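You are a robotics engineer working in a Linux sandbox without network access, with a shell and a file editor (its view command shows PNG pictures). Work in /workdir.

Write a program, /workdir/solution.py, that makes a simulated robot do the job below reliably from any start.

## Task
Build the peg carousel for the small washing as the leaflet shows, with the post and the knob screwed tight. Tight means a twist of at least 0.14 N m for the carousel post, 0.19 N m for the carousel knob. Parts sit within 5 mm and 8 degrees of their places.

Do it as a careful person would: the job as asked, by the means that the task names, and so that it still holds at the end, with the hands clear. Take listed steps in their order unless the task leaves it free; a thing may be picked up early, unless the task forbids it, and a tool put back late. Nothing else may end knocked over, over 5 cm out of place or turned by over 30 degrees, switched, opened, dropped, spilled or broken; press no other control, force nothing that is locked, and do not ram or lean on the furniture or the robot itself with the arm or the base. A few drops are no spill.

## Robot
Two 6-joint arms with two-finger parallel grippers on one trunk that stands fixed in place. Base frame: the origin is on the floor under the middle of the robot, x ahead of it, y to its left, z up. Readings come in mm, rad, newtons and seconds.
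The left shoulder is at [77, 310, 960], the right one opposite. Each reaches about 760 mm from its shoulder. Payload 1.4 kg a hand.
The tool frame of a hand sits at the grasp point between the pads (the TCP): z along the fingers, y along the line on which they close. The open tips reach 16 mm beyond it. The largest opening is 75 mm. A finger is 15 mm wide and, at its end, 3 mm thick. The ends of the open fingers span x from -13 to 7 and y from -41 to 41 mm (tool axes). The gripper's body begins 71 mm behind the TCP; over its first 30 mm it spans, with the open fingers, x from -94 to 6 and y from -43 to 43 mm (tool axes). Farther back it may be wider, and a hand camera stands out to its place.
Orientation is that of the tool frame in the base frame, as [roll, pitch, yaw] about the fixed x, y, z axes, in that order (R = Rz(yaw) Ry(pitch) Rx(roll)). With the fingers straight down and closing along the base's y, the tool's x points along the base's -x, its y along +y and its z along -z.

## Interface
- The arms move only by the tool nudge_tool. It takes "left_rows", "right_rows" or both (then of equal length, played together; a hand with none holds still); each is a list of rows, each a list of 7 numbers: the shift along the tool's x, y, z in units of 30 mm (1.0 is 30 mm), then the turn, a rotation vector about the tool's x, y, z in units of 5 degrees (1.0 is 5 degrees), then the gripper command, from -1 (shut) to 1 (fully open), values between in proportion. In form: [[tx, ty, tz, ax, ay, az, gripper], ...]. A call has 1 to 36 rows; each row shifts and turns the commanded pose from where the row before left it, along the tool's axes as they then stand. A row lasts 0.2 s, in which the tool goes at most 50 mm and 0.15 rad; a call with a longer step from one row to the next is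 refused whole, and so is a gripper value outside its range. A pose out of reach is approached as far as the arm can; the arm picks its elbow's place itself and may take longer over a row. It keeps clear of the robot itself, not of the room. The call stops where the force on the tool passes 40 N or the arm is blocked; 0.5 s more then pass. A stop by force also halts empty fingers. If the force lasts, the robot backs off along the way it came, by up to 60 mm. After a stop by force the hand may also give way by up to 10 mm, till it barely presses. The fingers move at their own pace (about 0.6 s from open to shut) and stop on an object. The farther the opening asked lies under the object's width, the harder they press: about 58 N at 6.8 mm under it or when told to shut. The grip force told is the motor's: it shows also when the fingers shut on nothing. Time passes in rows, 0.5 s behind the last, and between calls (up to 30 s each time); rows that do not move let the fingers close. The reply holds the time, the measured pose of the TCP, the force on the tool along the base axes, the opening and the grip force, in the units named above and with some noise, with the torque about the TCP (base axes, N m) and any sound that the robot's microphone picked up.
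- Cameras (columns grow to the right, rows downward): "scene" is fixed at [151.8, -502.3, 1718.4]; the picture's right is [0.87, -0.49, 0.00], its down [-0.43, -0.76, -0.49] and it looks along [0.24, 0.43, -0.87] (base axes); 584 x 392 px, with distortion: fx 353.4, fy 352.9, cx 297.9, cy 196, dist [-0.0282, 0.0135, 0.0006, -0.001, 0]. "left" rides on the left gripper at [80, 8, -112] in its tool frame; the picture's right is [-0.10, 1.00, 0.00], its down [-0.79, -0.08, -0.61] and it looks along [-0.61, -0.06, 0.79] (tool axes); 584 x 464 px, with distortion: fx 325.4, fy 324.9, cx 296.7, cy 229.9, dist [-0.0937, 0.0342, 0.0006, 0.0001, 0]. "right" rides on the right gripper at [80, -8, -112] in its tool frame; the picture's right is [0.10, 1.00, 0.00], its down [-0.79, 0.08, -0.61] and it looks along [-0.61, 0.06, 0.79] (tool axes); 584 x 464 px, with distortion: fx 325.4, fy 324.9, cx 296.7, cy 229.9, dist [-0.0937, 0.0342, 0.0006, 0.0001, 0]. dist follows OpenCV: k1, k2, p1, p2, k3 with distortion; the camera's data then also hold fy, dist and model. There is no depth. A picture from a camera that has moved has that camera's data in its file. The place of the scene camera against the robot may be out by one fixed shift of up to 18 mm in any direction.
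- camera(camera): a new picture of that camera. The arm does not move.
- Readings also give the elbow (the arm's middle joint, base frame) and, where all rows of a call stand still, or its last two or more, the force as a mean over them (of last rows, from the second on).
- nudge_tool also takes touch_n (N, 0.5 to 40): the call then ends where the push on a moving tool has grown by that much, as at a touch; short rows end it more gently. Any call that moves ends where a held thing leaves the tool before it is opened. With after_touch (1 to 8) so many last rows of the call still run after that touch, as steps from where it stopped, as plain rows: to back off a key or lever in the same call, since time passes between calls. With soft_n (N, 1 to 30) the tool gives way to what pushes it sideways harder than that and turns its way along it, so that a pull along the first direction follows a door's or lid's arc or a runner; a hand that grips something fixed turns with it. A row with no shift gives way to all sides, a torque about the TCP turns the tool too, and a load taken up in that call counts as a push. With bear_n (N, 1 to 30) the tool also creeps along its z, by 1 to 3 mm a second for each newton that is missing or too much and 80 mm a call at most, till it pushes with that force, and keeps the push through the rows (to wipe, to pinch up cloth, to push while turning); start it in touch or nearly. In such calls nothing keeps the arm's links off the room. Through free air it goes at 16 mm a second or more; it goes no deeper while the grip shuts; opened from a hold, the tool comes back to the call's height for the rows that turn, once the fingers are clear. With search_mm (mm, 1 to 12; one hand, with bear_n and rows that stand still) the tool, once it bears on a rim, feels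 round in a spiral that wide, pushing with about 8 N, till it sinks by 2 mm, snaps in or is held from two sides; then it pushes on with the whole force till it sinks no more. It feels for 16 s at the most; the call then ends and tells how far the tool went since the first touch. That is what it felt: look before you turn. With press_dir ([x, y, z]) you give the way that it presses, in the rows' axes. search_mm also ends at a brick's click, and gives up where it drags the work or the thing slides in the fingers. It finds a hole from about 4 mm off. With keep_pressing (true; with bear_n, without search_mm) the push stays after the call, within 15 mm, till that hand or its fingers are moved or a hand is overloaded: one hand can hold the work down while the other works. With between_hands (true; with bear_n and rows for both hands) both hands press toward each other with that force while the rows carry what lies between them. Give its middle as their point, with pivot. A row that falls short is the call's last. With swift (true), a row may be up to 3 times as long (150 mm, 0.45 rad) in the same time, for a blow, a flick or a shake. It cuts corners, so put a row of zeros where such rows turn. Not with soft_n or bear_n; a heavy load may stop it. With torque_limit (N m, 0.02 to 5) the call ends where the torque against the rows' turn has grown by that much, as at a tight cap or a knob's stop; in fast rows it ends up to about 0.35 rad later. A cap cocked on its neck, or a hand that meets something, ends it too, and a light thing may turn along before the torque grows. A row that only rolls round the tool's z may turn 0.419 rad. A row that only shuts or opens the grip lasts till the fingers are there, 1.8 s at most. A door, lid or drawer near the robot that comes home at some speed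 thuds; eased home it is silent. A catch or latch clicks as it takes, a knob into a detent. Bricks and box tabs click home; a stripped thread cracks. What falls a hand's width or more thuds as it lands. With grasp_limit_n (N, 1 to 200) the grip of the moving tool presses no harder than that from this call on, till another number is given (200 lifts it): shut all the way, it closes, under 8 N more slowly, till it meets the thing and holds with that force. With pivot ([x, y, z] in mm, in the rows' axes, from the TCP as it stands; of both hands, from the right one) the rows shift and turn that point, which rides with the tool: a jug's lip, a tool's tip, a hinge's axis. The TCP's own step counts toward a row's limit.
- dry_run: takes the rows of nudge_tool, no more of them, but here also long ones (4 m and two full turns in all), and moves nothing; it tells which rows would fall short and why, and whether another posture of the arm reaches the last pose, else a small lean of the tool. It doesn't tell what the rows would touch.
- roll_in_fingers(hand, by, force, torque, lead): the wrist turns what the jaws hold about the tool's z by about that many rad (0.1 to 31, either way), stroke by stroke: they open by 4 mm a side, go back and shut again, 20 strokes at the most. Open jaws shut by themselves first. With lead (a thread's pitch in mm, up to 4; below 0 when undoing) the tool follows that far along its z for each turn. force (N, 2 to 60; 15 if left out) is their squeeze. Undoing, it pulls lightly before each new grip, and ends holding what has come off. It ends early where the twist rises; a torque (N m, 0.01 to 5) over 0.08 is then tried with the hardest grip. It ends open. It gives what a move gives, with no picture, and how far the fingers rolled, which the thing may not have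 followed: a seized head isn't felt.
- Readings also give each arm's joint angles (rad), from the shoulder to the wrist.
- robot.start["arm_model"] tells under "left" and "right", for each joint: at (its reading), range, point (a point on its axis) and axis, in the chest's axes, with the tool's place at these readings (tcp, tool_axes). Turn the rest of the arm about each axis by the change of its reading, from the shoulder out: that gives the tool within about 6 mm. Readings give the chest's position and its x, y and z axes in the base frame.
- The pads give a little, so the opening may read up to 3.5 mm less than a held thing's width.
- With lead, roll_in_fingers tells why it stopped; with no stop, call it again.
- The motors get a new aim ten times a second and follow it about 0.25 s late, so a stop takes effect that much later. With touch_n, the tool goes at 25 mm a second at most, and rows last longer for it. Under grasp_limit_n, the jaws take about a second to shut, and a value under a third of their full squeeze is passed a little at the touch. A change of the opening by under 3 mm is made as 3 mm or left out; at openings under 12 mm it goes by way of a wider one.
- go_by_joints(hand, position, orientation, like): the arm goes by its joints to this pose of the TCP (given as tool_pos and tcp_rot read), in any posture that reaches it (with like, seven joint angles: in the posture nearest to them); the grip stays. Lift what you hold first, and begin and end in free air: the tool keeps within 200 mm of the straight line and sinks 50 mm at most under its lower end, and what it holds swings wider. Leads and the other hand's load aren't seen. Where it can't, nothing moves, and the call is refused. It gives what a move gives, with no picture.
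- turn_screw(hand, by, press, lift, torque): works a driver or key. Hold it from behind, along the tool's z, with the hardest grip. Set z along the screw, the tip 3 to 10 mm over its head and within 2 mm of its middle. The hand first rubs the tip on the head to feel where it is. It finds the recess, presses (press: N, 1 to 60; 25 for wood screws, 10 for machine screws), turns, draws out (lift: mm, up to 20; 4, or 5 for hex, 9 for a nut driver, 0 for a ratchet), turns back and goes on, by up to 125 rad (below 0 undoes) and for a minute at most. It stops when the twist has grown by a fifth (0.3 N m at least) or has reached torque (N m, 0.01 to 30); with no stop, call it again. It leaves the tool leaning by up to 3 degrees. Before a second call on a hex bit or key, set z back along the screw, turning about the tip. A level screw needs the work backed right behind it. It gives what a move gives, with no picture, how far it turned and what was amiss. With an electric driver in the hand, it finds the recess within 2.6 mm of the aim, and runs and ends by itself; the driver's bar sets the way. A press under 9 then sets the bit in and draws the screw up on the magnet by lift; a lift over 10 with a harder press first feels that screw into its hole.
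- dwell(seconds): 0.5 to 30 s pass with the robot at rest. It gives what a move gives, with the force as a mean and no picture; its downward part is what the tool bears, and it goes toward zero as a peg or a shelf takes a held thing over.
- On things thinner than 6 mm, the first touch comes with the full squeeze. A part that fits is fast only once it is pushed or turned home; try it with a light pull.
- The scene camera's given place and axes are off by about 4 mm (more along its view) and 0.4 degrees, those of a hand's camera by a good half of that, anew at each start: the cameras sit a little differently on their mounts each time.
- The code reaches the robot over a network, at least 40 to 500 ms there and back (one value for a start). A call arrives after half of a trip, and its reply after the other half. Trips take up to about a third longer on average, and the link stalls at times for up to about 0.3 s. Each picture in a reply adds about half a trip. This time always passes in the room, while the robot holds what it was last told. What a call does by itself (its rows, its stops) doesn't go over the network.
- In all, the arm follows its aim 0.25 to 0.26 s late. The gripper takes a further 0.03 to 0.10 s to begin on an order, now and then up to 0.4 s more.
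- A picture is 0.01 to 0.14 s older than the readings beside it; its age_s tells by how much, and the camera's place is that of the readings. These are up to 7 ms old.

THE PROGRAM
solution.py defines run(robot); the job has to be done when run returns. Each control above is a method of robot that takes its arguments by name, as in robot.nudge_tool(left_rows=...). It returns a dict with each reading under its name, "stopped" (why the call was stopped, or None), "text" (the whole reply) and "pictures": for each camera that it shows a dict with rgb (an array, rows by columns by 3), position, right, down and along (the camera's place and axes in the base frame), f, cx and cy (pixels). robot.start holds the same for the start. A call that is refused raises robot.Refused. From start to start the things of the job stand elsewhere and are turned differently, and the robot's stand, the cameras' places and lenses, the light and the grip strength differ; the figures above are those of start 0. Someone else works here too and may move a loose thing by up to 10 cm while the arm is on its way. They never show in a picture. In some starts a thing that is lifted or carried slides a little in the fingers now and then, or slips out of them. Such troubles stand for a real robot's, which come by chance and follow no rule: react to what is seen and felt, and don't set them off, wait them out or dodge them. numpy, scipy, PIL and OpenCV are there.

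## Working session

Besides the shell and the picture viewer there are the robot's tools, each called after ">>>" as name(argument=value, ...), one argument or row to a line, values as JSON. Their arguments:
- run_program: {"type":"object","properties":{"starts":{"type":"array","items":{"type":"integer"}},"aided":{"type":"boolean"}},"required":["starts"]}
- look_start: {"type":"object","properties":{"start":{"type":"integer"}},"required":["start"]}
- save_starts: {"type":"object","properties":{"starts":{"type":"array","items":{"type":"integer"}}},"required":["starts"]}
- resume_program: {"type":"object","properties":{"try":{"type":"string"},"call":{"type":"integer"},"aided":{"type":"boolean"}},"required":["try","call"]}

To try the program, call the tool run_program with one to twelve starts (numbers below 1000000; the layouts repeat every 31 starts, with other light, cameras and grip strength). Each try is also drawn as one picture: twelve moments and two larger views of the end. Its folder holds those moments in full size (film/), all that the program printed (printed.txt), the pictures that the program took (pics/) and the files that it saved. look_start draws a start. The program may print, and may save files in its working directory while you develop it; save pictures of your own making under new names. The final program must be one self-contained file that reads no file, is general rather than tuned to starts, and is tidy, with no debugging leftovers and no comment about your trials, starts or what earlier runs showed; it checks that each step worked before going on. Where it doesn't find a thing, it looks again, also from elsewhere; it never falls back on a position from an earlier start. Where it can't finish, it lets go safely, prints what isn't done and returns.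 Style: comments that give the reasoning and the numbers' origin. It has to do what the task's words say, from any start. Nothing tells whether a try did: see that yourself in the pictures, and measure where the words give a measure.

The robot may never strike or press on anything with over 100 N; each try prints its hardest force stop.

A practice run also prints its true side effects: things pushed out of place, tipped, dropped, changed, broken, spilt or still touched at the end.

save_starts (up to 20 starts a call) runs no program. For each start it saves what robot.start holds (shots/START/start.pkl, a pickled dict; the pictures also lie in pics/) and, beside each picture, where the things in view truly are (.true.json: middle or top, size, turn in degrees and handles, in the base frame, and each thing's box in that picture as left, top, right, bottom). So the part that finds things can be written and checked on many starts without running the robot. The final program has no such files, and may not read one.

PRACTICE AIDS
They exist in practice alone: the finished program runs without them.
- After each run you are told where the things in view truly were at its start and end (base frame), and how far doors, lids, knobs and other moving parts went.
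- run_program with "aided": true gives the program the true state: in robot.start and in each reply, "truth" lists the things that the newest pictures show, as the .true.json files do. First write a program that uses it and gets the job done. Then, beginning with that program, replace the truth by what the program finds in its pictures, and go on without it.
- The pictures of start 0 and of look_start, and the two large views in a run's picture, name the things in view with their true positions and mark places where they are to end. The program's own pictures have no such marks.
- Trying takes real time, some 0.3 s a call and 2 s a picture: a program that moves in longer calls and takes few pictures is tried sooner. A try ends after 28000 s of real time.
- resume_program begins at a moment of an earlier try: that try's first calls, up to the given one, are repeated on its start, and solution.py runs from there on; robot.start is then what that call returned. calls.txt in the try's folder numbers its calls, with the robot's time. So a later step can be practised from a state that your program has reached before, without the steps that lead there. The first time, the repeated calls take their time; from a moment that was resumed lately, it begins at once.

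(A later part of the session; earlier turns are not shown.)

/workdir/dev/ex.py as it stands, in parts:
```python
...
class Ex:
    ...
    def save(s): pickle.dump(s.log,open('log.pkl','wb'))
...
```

>>> run_program(
  starts=[700,713,726,739],
)

```text
start 700: the program ran to its end; ended at 1694 s after 1066 calls; force stops 0; side effects: none; picture: runs/046_start700/film.png
truly, at the start (base frame, mm): carousel foot middle [523.0, 212.0, 771.0], turned -36.0 degrees; drip dish middle [577.0, -87.0, 772.0], turned -91.0 degrees; carousel hub middle [377.0, -190.0, 785.0], turned -91.0 degrees; carousel arm middle [350.0, 466.0, 778.0], turned -84.0 degrees; hanging peg middle [356.0, -27.0, 793.0], turned -91.0 degrees; carousel arm middle [394.0, 471.0, 778.0], turned -84.0 degrees; hanging peg middle [355.0, -89.0, 793.0], turned -91.0 degrees; carousel arm middle [438.0, 476.0, 778.0], turned -84.0 degrees; hanging peg middle [418.0, -28.0, 793.0], turned -91.0 degrees; carousel arm middle [481.0, 480.0, 778.0], turned -84.0 degrees; hanging peg middle [417.0, -90.0, 793.0], turned -91.0 degrees; carousel arm middle [525.0, 485.0, 778.0], turned -84.0 degrees; hanging peg middle [480.0, -30.0, 793.0], turned -91.0 degrees; carousel arm middle [569.0, 490.0, 778.0], turned -84.0 degrees; hanging peg middle [479.0, -92.0, 793.0], turned -91.0 degrees; clamp disc middle [492.0, -193.0, 768.0], turned -91.0 degrees
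truly, at the end (base frame, mm): carousel foot middle [372.0, 230.0, 771.0], turned -34.0 degrees; drip dish middle [372.0, 229.0, 786.0], turned -130.0 degrees; carousel hub middle [372.0, 230.0, 953.0], turned 71.0 degrees; carousel arm middle [427.0, 164.0, 949.0], turned -50.0 degrees; hanging peg middle [321.0, 100.0, 947.0], turned -111.0 degrees; carousel arm middle [341.0, 149.0, 949.0], turned -112.0 degrees; hanging peg middle [462.0, 124.0, 947.0], turned -49.0 degrees; carousel arm middle [456.0, 247.0, 949.0], turned 12.0 degrees; hanging peg middle [281.0, 336.0, 947.0], turned -49.0 degrees; carousel arm middle [399.0, 312.0, 949.0], turned 72.0 degrees; hanging peg middle [508.0, 258.0, 947.0], turned 11.0 degrees; carousel arm middle [286.0, 216.0, 949.0], turned -171.0 degrees; hanging peg middle [416.0, 362.0, 947.0], turned -109.0 degrees; carousel arm middle [315.0, 296.0, 949.0], turned 130.0 degrees; hanging peg middle [235.0, 207.0, 947.0], turned 9.0 degrees; clamp disc middle [371.0, 229.0, 974.0], turned -90.0 degrees
The post is tight at 0.29 N m.
fitting the arm: the arm isn't where it was
The knob is tight at 0.28 N m.
The carousel is built.

start 713: the program ran to its end; ended at 1961 s after 1064 calls; force stops 0; side effects: none; picture: runs/046_start713/film.png
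truly, at the start (base frame, mm): carousel foot middle [521.0, 179.0, 771.0], turned -175.0 degrees; drip dish middle [576.0, -137.0, 772.0], turned -92.0 degrees; carousel hub middle [374.0, -236.0, 785.0], turned -92.0 degrees; carousel arm middle [357.0, 423.0, 778.0], turned -83.0 degrees; hanging peg middle [356.0, -72.0, 793.0], turned -92.0 degrees; carousel arm middle [401.0, 428.0, 778.0], turned -83.0 degrees; hanging peg middle [354.0, -134.0, 793.0], turned -92.0 degrees; carousel arm middle [445.0, 434.0, 778.0], turned -83.0 degrees; hanging peg middle [418.0, -75.0, 793.0], turned -92.0 degrees; carousel arm middle [488.0, 439.0, 778.0], turned -83.0 degrees; hanging peg middle [416.0, -137.0, 793.0], turned -92.0 degrees; carousel arm middle [532.0, 445.0, 778.0], turned -83.0 degrees; hanging peg middle [480.0, -78.0, 793.0], turned -92.0 degrees; carousel arm middle [576.0, 451.0, 778.0], turned -83.0 degrees; hanging peg middle [467.0, -166.0, 793.0], turned 85.0 degrees; clamp disc middle [489.0, -241.0, 768.0], turned -92.0 degrees
truly, at the end (base frame, mm): carousel foot middle [383.0, 150.0, 771.0], turned 175.0 degrees; drip dish middle [383.0, 150.0, 786.0], turned -51.0 degrees; carousel hub middle [383.0, 150.0, 953.0], turned -88.0 degrees; carousel arm middle [306.0, 191.0, 950.0], turned 152.0 degrees; hanging peg middle [376.0, 289.0, 949.0], turned -88.0 degrees; carousel arm middle [378.0, 237.0, 950.0], turned 93.0 degrees; hanging peg middle [259.0, 216.0, 949.0], turned -28.0 degrees; carousel arm middle [309.0, 105.0, 950.0], turned -148.0 degrees; hanging peg middle [387.0, 11.0, 949.0], turned -89.0 degrees; carousel arm middle [455.0, 197.0, 950.0], turned 33.0 degrees; hanging peg middle [264.0, 77.0, 949.0], turned -148.0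 degrees; carousel arm middle [459.0, 110.0, 950.0], turned -28.0 degrees; hanging peg middle [505.0, 84.0, 949.0], turned -28.0 degrees; carousel arm middle [385.0, 64.0, 950.0], turned -88.0 degrees; hanging peg middle [499.0, 226.0, 949.0], turned 33.0 degrees; clamp disc middle [383.0, 151.0, 974.0], turned -84.0 degrees
placing the foot: the fingers missed the foot
placing the foot: the fingers missed the foot
fitting the dish: the dish isn't where it was
The post is tight at 0.23 N m.
The knob is tight at 0.28 N m.
The carousel is built.

start 726: the program ran to its end; ended at 1487 s after 1029 calls; force stops 0; side effects: none; picture: runs/046_start726/film.png
truly, at the start (base frame, mm): carousel foot middle [542.0, 202.0, 771.0], turned -20.0 degrees; drip dish middle [569.0, -47.0, 772.0], turned -92.0 degrees; carousel hub middle [369.0, -149.0, 785.0], turned -92.0 degrees; carousel arm middle [360.0, 498.0, 778.0], turned -89.0 degrees; hanging peg middle [349.0, 15.0, 793.0], turned -92.0 degrees; carousel arm middle [404.0, 499.0, 778.0], turned -89.0 degrees; hanging peg middle [347.0, -47.0, 793.0], turned -92.0 degrees; carousel arm middle [448.0, 499.0, 778.0], turned -89.0 degrees; hanging peg middle [411.0, 13.0, 793.0], turned -92.0 degrees; carousel arm middle [492.0, 500.0, 778.0], turned -89.0 degrees; hanging peg middle [409.0, -49.0, 793.0], turned -92.0 degrees; carousel arm middle [536.0, 501.0, 778.0], turned -89.0 degrees; hanging peg middle [473.0, 11.0, 793.0], turned -92.0 degrees; carousel arm middle [580.0, 502.0, 778.0], turned -89.0 degrees; hanging peg middle [471.0, -51.0, 793.0], turned -92.0 degrees; clamp disc middle [484.0, -153.0, 768.0], turned -92.0 degrees
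truly, at the end (base frame, mm): carousel foot middle [376.0, 251.0, 771.0], turned -30.0 degrees; drip dish middle [376.0, 250.0, 786.0], turned -110.0 degrees; carousel hub middle [376.0, 250.0, 953.0], turned 90.0 degrees; hanging peg middle [255.0, 320.0, 947.0], turned -30.0 degrees; carousel arm middle [376.0, 164.0, 949.0], turned -90.0 degrees; hanging peg middle [375.0, 112.0, 948.0], turned -91.0 degrees; carousel arm middle [453.0, 290.0, 950.0], turned 27.0 degrees; hanging peg middle [376.0, 389.0, 948.0], turned -90.0 degrees; carousel arm middle [302.0, 206.0, 949.0], turned -149.0 degrees; carousel arm middle [376.0, 337.0, 949.0], turned 90.0 degrees; hanging peg middle [257.0, 179.0, 947.0], turned -149.0 degrees; carousel arm middle [301.0, 293.0, 949.0], turned 150.0 degrees; hanging peg middle [501.0, 314.0, 948.0], turned 27.0 degrees; clamp disc middle [376.0, 250.0, 975.0], turned -87.0 degrees; carousel post middle [376.0, 251.0, 884.0], turned -105.0 degrees; carousel knob middle [376.0, 251.0, 992.0], turned -61.0 degrees
placing the foot: the foot isn't where it was
The post is tight at 0.29 N m.
The knob is tight at 0.28 N m.
The carousel is built.

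start 739: the program ran to its end; ended at 1564 s after 1078 calls; force stops 0; side effects: none; picture: runs/046_start739/film.png
truly, at the start (base frame, mm): carousel foot middle [481.0, 223.0, 771.0], turned 149.0 degrees; drip dish middle [535.0, -11.0, 772.0], turned -92.0 degrees; carousel hub middle [334.0, -112.0, 785.0], turned -92.0 degrees; carousel arm middle [306.0, 552.0, 778.0], turned -81.0 degrees; hanging peg middle [315.0, 51.0, 793.0], turned -92.0 degrees; carousel arm middle [349.0, 559.0, 778.0], turned -81.0 degrees; hanging peg middle [312.0, -11.0, 793.0], turned -92.0 degrees; carousel arm middle [393.0, 566.0, 778.0], turned -81.0 degrees; hanging peg middle [377.0, 49.0, 793.0], turned -92.0 degrees; carousel arm middle [436.0, 573.0, 778.0], turned -81.0 degrees; hanging peg middle [374.0, -13.0, 793.0], turned -92.0 degrees; carousel arm middle [480.0, 580.0, 778.0], turned -81.0 degrees; hanging peg middle [439.0, 47.0, 793.0], turned -92.0 degrees; carousel arm middle [523.0, 587.0, 778.0], turned -81.0 degrees; hanging peg middle [419.0, -2.0, 793.0], turned -127.0 degrees; clamp disc middle [449.0, -116.0, 768.0], turned -92.0 degrees
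truly, at the end (base frame, mm): carousel foot middle [402.0, 295.0, 771.0], turned 149.0 degrees; drip dish middle [402.0, 294.0, 786.0], turned -78.0 degrees; carousel hub middle [401.0, 295.0, 953.0], turned 123.0 degrees; carousel arm middle [488.0, 299.0, 949.0], turned 2.0 degrees; hanging peg middle [465.0, 419.0, 947.0], turned 64.0 degrees; carousel arm middle [448.0, 223.0, 949.0], turned -57.0 degrees; hanging peg middle [262.0, 287.0, 947.0], turned 3.0 degrees; carousel arm middle [441.0, 372.0, 949.0], turned 63.0 degrees; hanging peg middle [478.0, 179.0, 947.0], turned -57.0 degrees; carousel arm middle [362.0, 218.0, 949.0], turned -117.0 degrees; hanging peg middle [541.0, 301.0, 947.0], turned 2.0 degrees; carousel arm middle [354.0, 368.0, 949.0], turned 123.0 degrees; hanging peg middle [326.0, 412.0, 947.0], turned -57.0 degrees; carousel arm middle [315.0, 290.0, 949.0], turned -177.0 degrees; hanging peg middle [339.0, 172.0, 947.0], turned -115.0 degrees; clamp disc middle [401.0, 296.0, 974.0], turned -74.0 degrees
placing the foot: the foot isn't where it was
The post is tight at 0.31 N m.
The knob is tight at 0.32 N m.
The carousel is built.
```

```bash
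cd /workdir; cmp solution.py dev/final_046.py && echo same; ls runs | tail -8; for s in 700 713 726 739; do echo == $s; cat runs/046_start$s/printed.txt; done
```

```text
same
045_start604
045_start617
045_start630
045_start643
046_start700
046_start713
046_start726
046_start739
== 700
The post is tight at 0.29 N m.
fitting the arm: the arm isn't where it was
The knob is tight at 0.28 N m.
The carousel is built.
== 713
placing the foot: the fingers missed the foot
placing the foot: the fingers missed the foot
fitting the dish: the dish isn't where it was
The post is tight at 0.23 N m.
The knob is tight at 0.28 N m.
The carousel is built.
== 726
placing the foot: the foot isn't where it was
The post is tight at 0.29 N m.
The knob is tight at 0.28 N m.
The carousel is built.
== 739
placing the foot: the foot isn't where it was
The post is tight at 0.31 N m.
The knob is tight at 0.32 N m.
The carousel is built.
```

View /workdir/runs/046_start726/film.png

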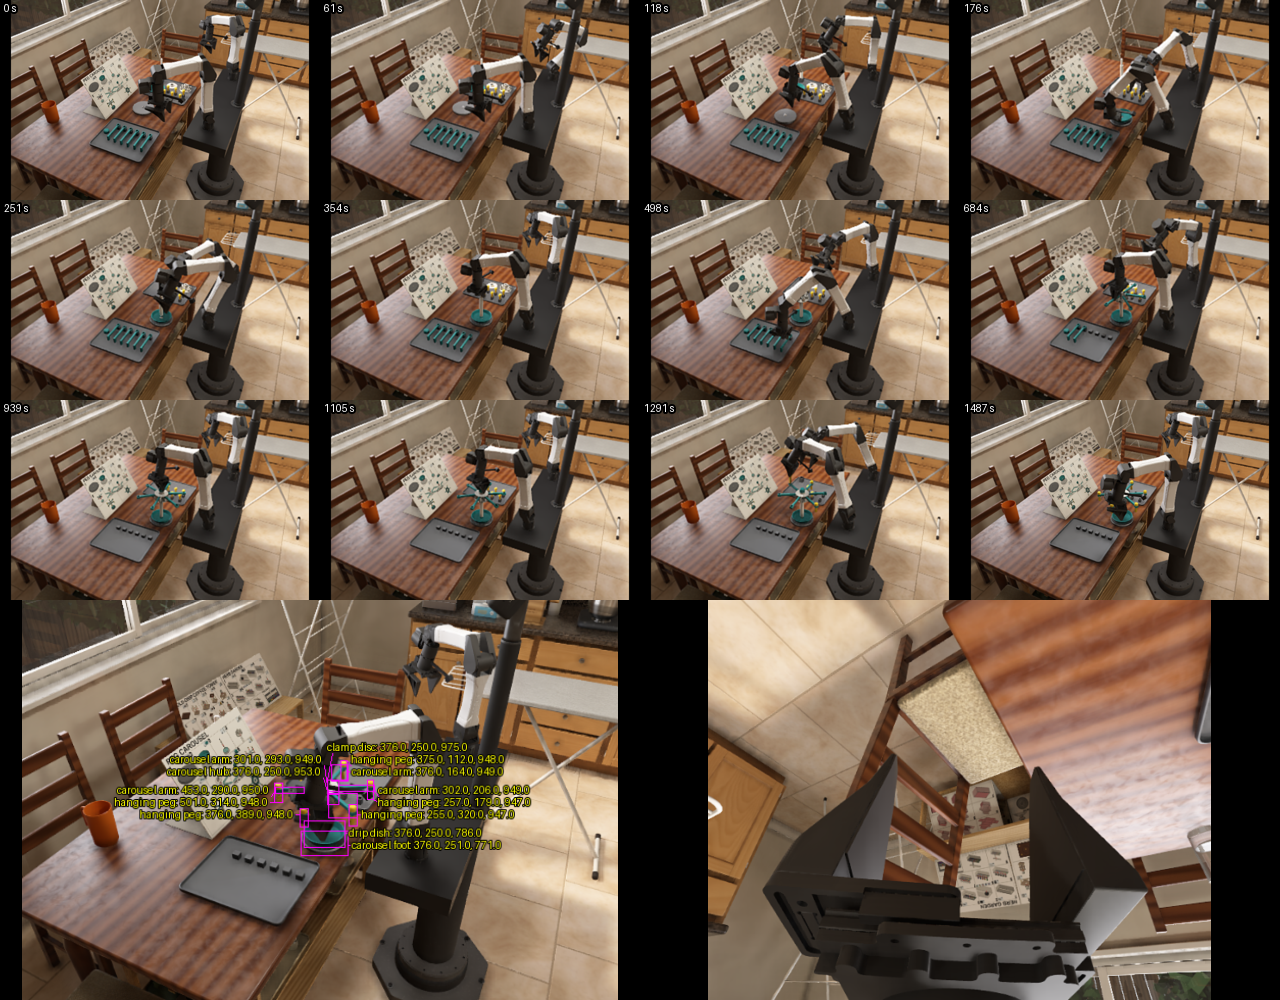

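```bash
cd /workdir; python3 - <<'E'
import glob
from PIL import Image, ImageDraw
rows=[]
for s in (700,713,726,739):
    d=f'runs/046_start{s}/pics/'
    sc=sorted(glob.glob(d+'*_scene.png'),key=lambda p:int(p.split('/')[-1].split('_')[0]))
    print(s,sc[-1],len(sc))
    rows.append((s,sc[-1]))
W=Image.new('RGB',(1752,1176))
for i,(s,p) in enumerate(rows):
    im=Image.open(p).convert('RGB').resize((876,588),Image.LANCZOS)
    ImageDraw.Draw(im).text((5,5),p,fill=(255,255,0))
    W.paste(im,((i%2)*876,(i//2)*588))
W.save('v/end046.png')
E
tail -4 runs/046_start726/calls.txt | cut -c1-160
```

```text
700 runs/046_start700/pics/000_scene.png 1
713 runs/046_start713/pics/000_scene.png 1
726 runs/046_start726/pics/000_scene.png 1
739 runs/046_start739/pics/000_scene.png 1
1026 1478.4 s nudge_tool
1027 1478.4 s camera
1028 1482.4 s nudge_tool
1029 1487.3 s nudge_tool
```

View /workdir/v/end046.png

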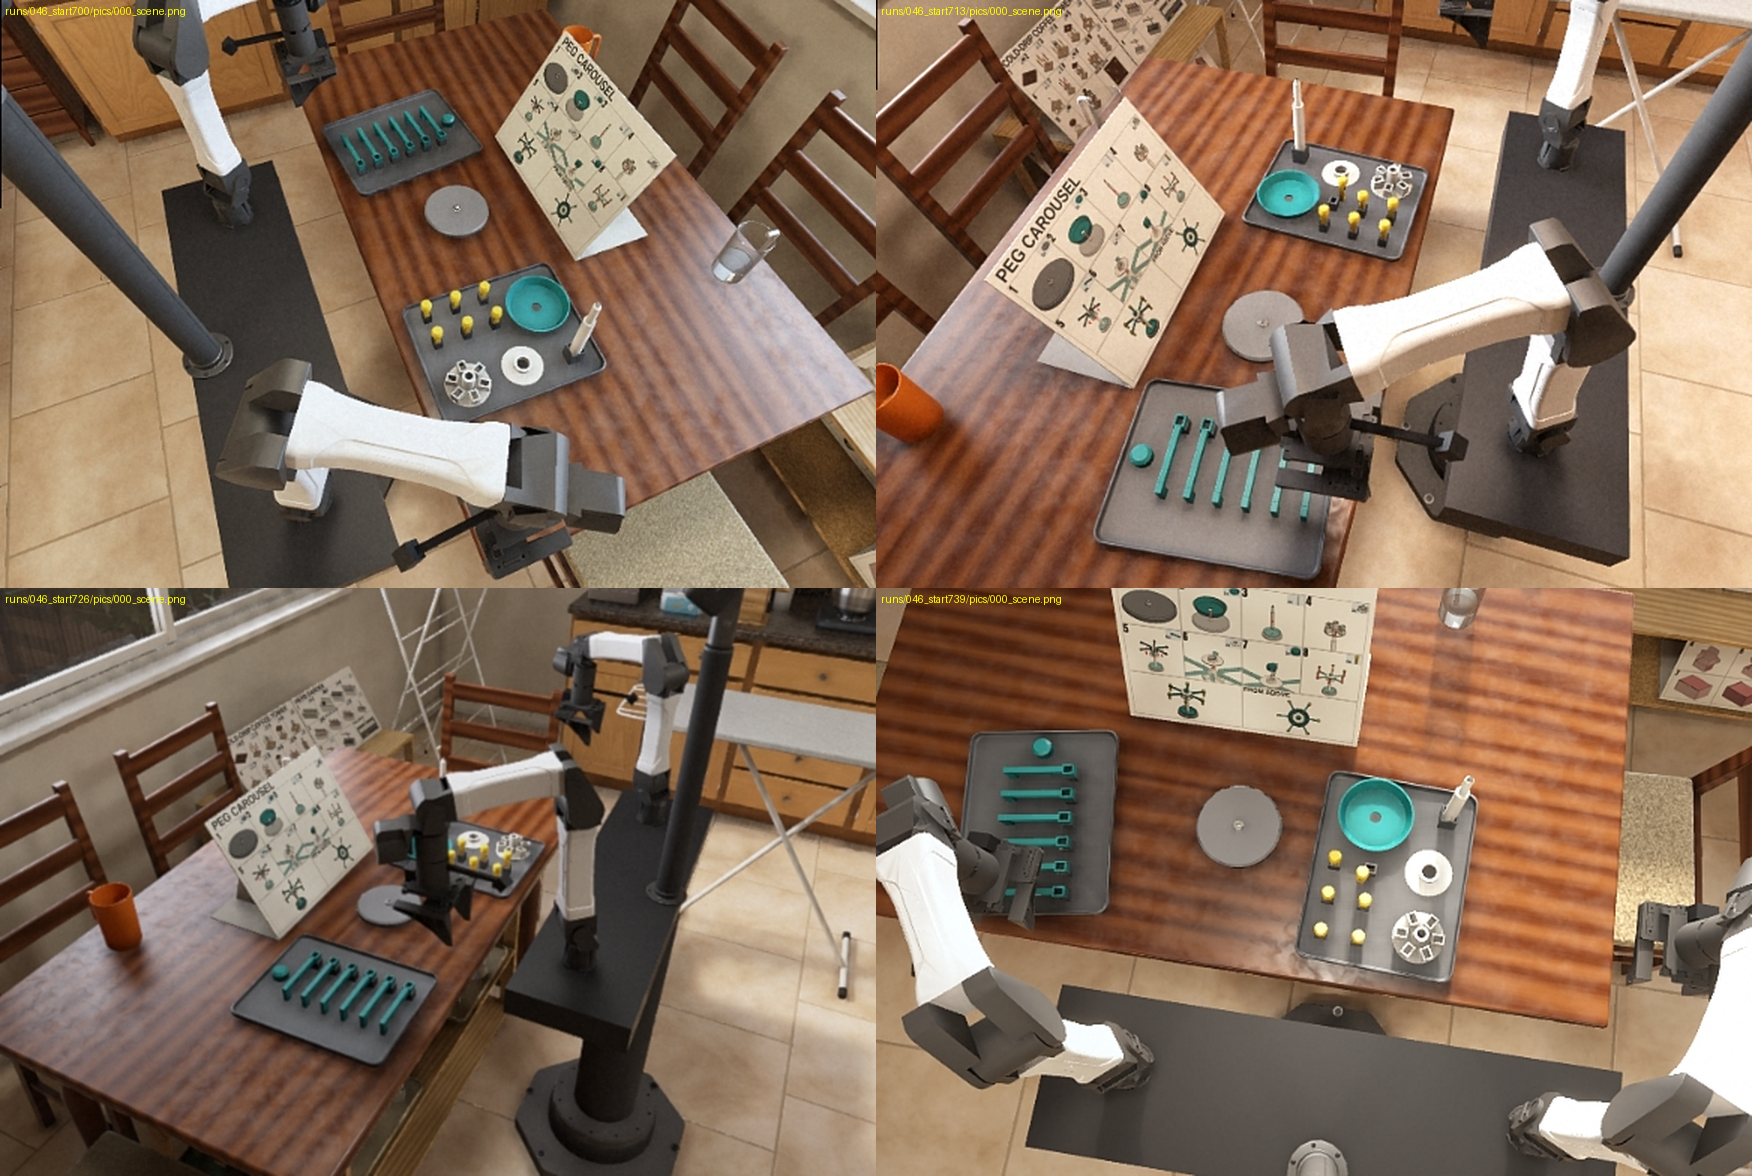

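```bash
cd /workdir; python3 - <<'E'
import glob
from PIL import Image, ImageDraw
W=Image.new('RGB',(584*3,464*2))
def last(s,n):
    return sorted(glob.glob(f'runs/046_start{s}/pics/*.png')+glob.glob(f'runs/046_start{s}/pics/*.jpg'),key=lambda p:int(p.split('/')[-1].split('_')[0]))[-n:]
ps=last(726,3)+last(700,1)+last(713,1)+last(739,1)
for i,p in enumerate(ps):
    im=Image.open(p).convert('RGB')
    ImageDraw.Draw(im).text((5,5),p,fill=(255,255,0))
    W.paste(im,((i%3)*584,(i//3)*464))
W.save('v/end046.png');print(ps)
E
```

```text
['runs/046_start726/pics/1078_left.png', 'runs/046_start726/pics/1081_left.png', 'runs/046_start726/pics/1083_left.png', 'runs/046_start700/pics/1126_left.png', 'runs/046_start713/pics/1121_right.png', 'runs/046_start739/pics/1133_left.png']
```

View /workdir/v/end046.png

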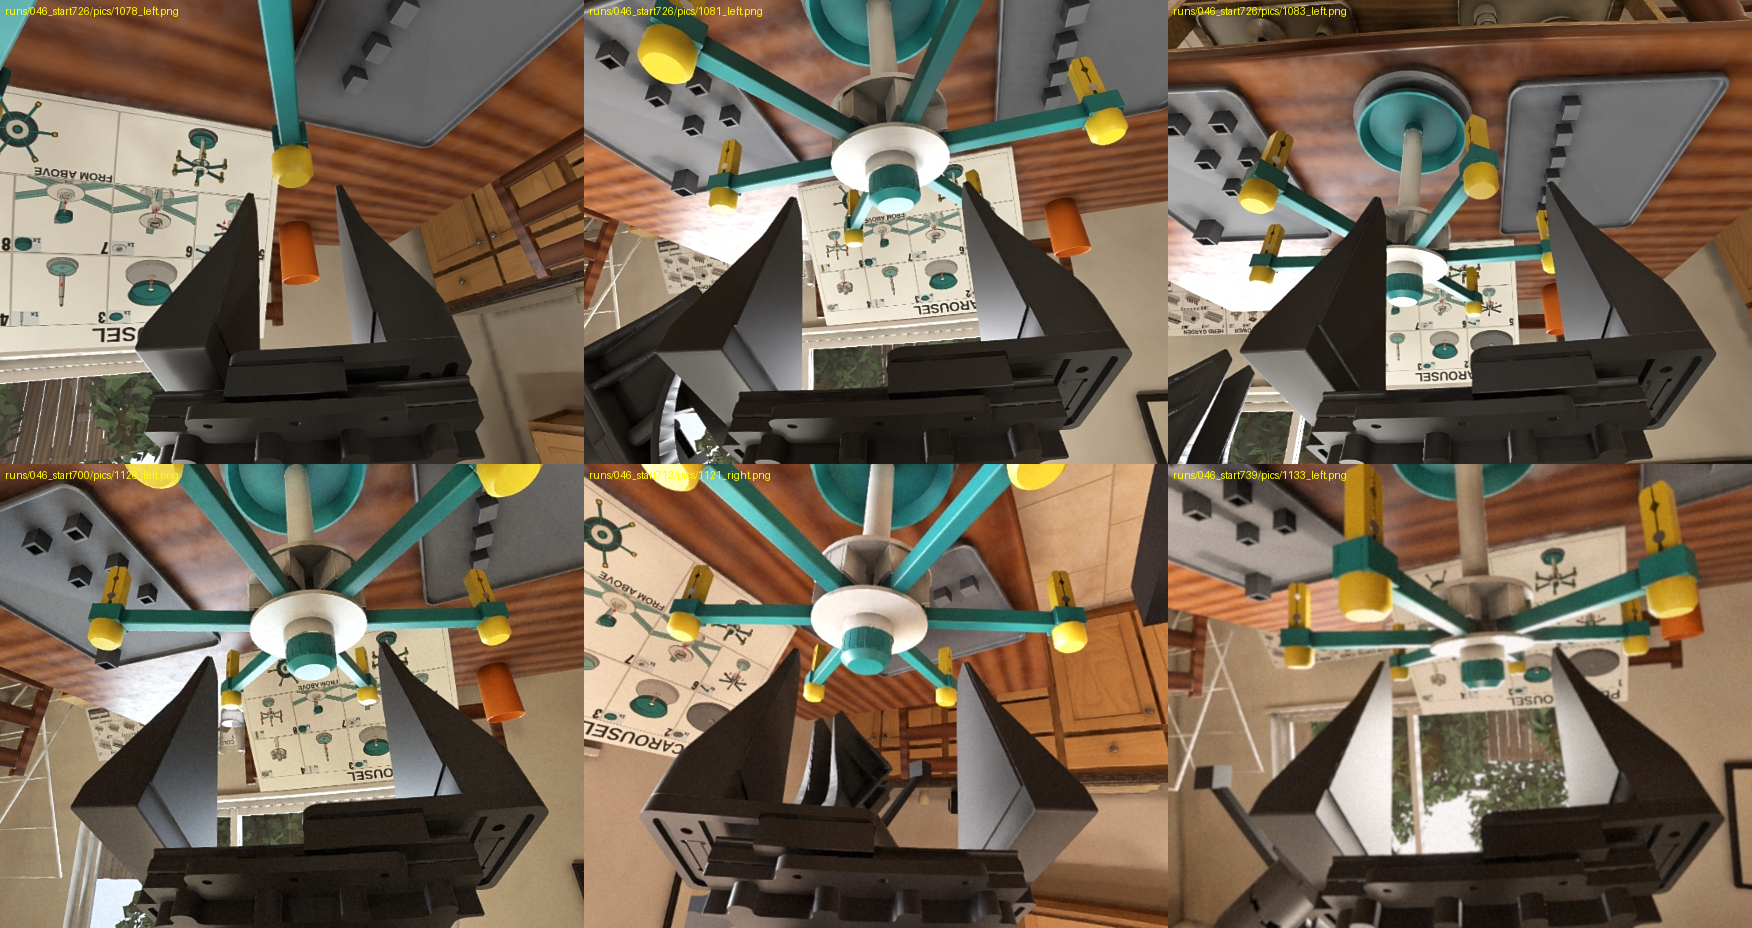

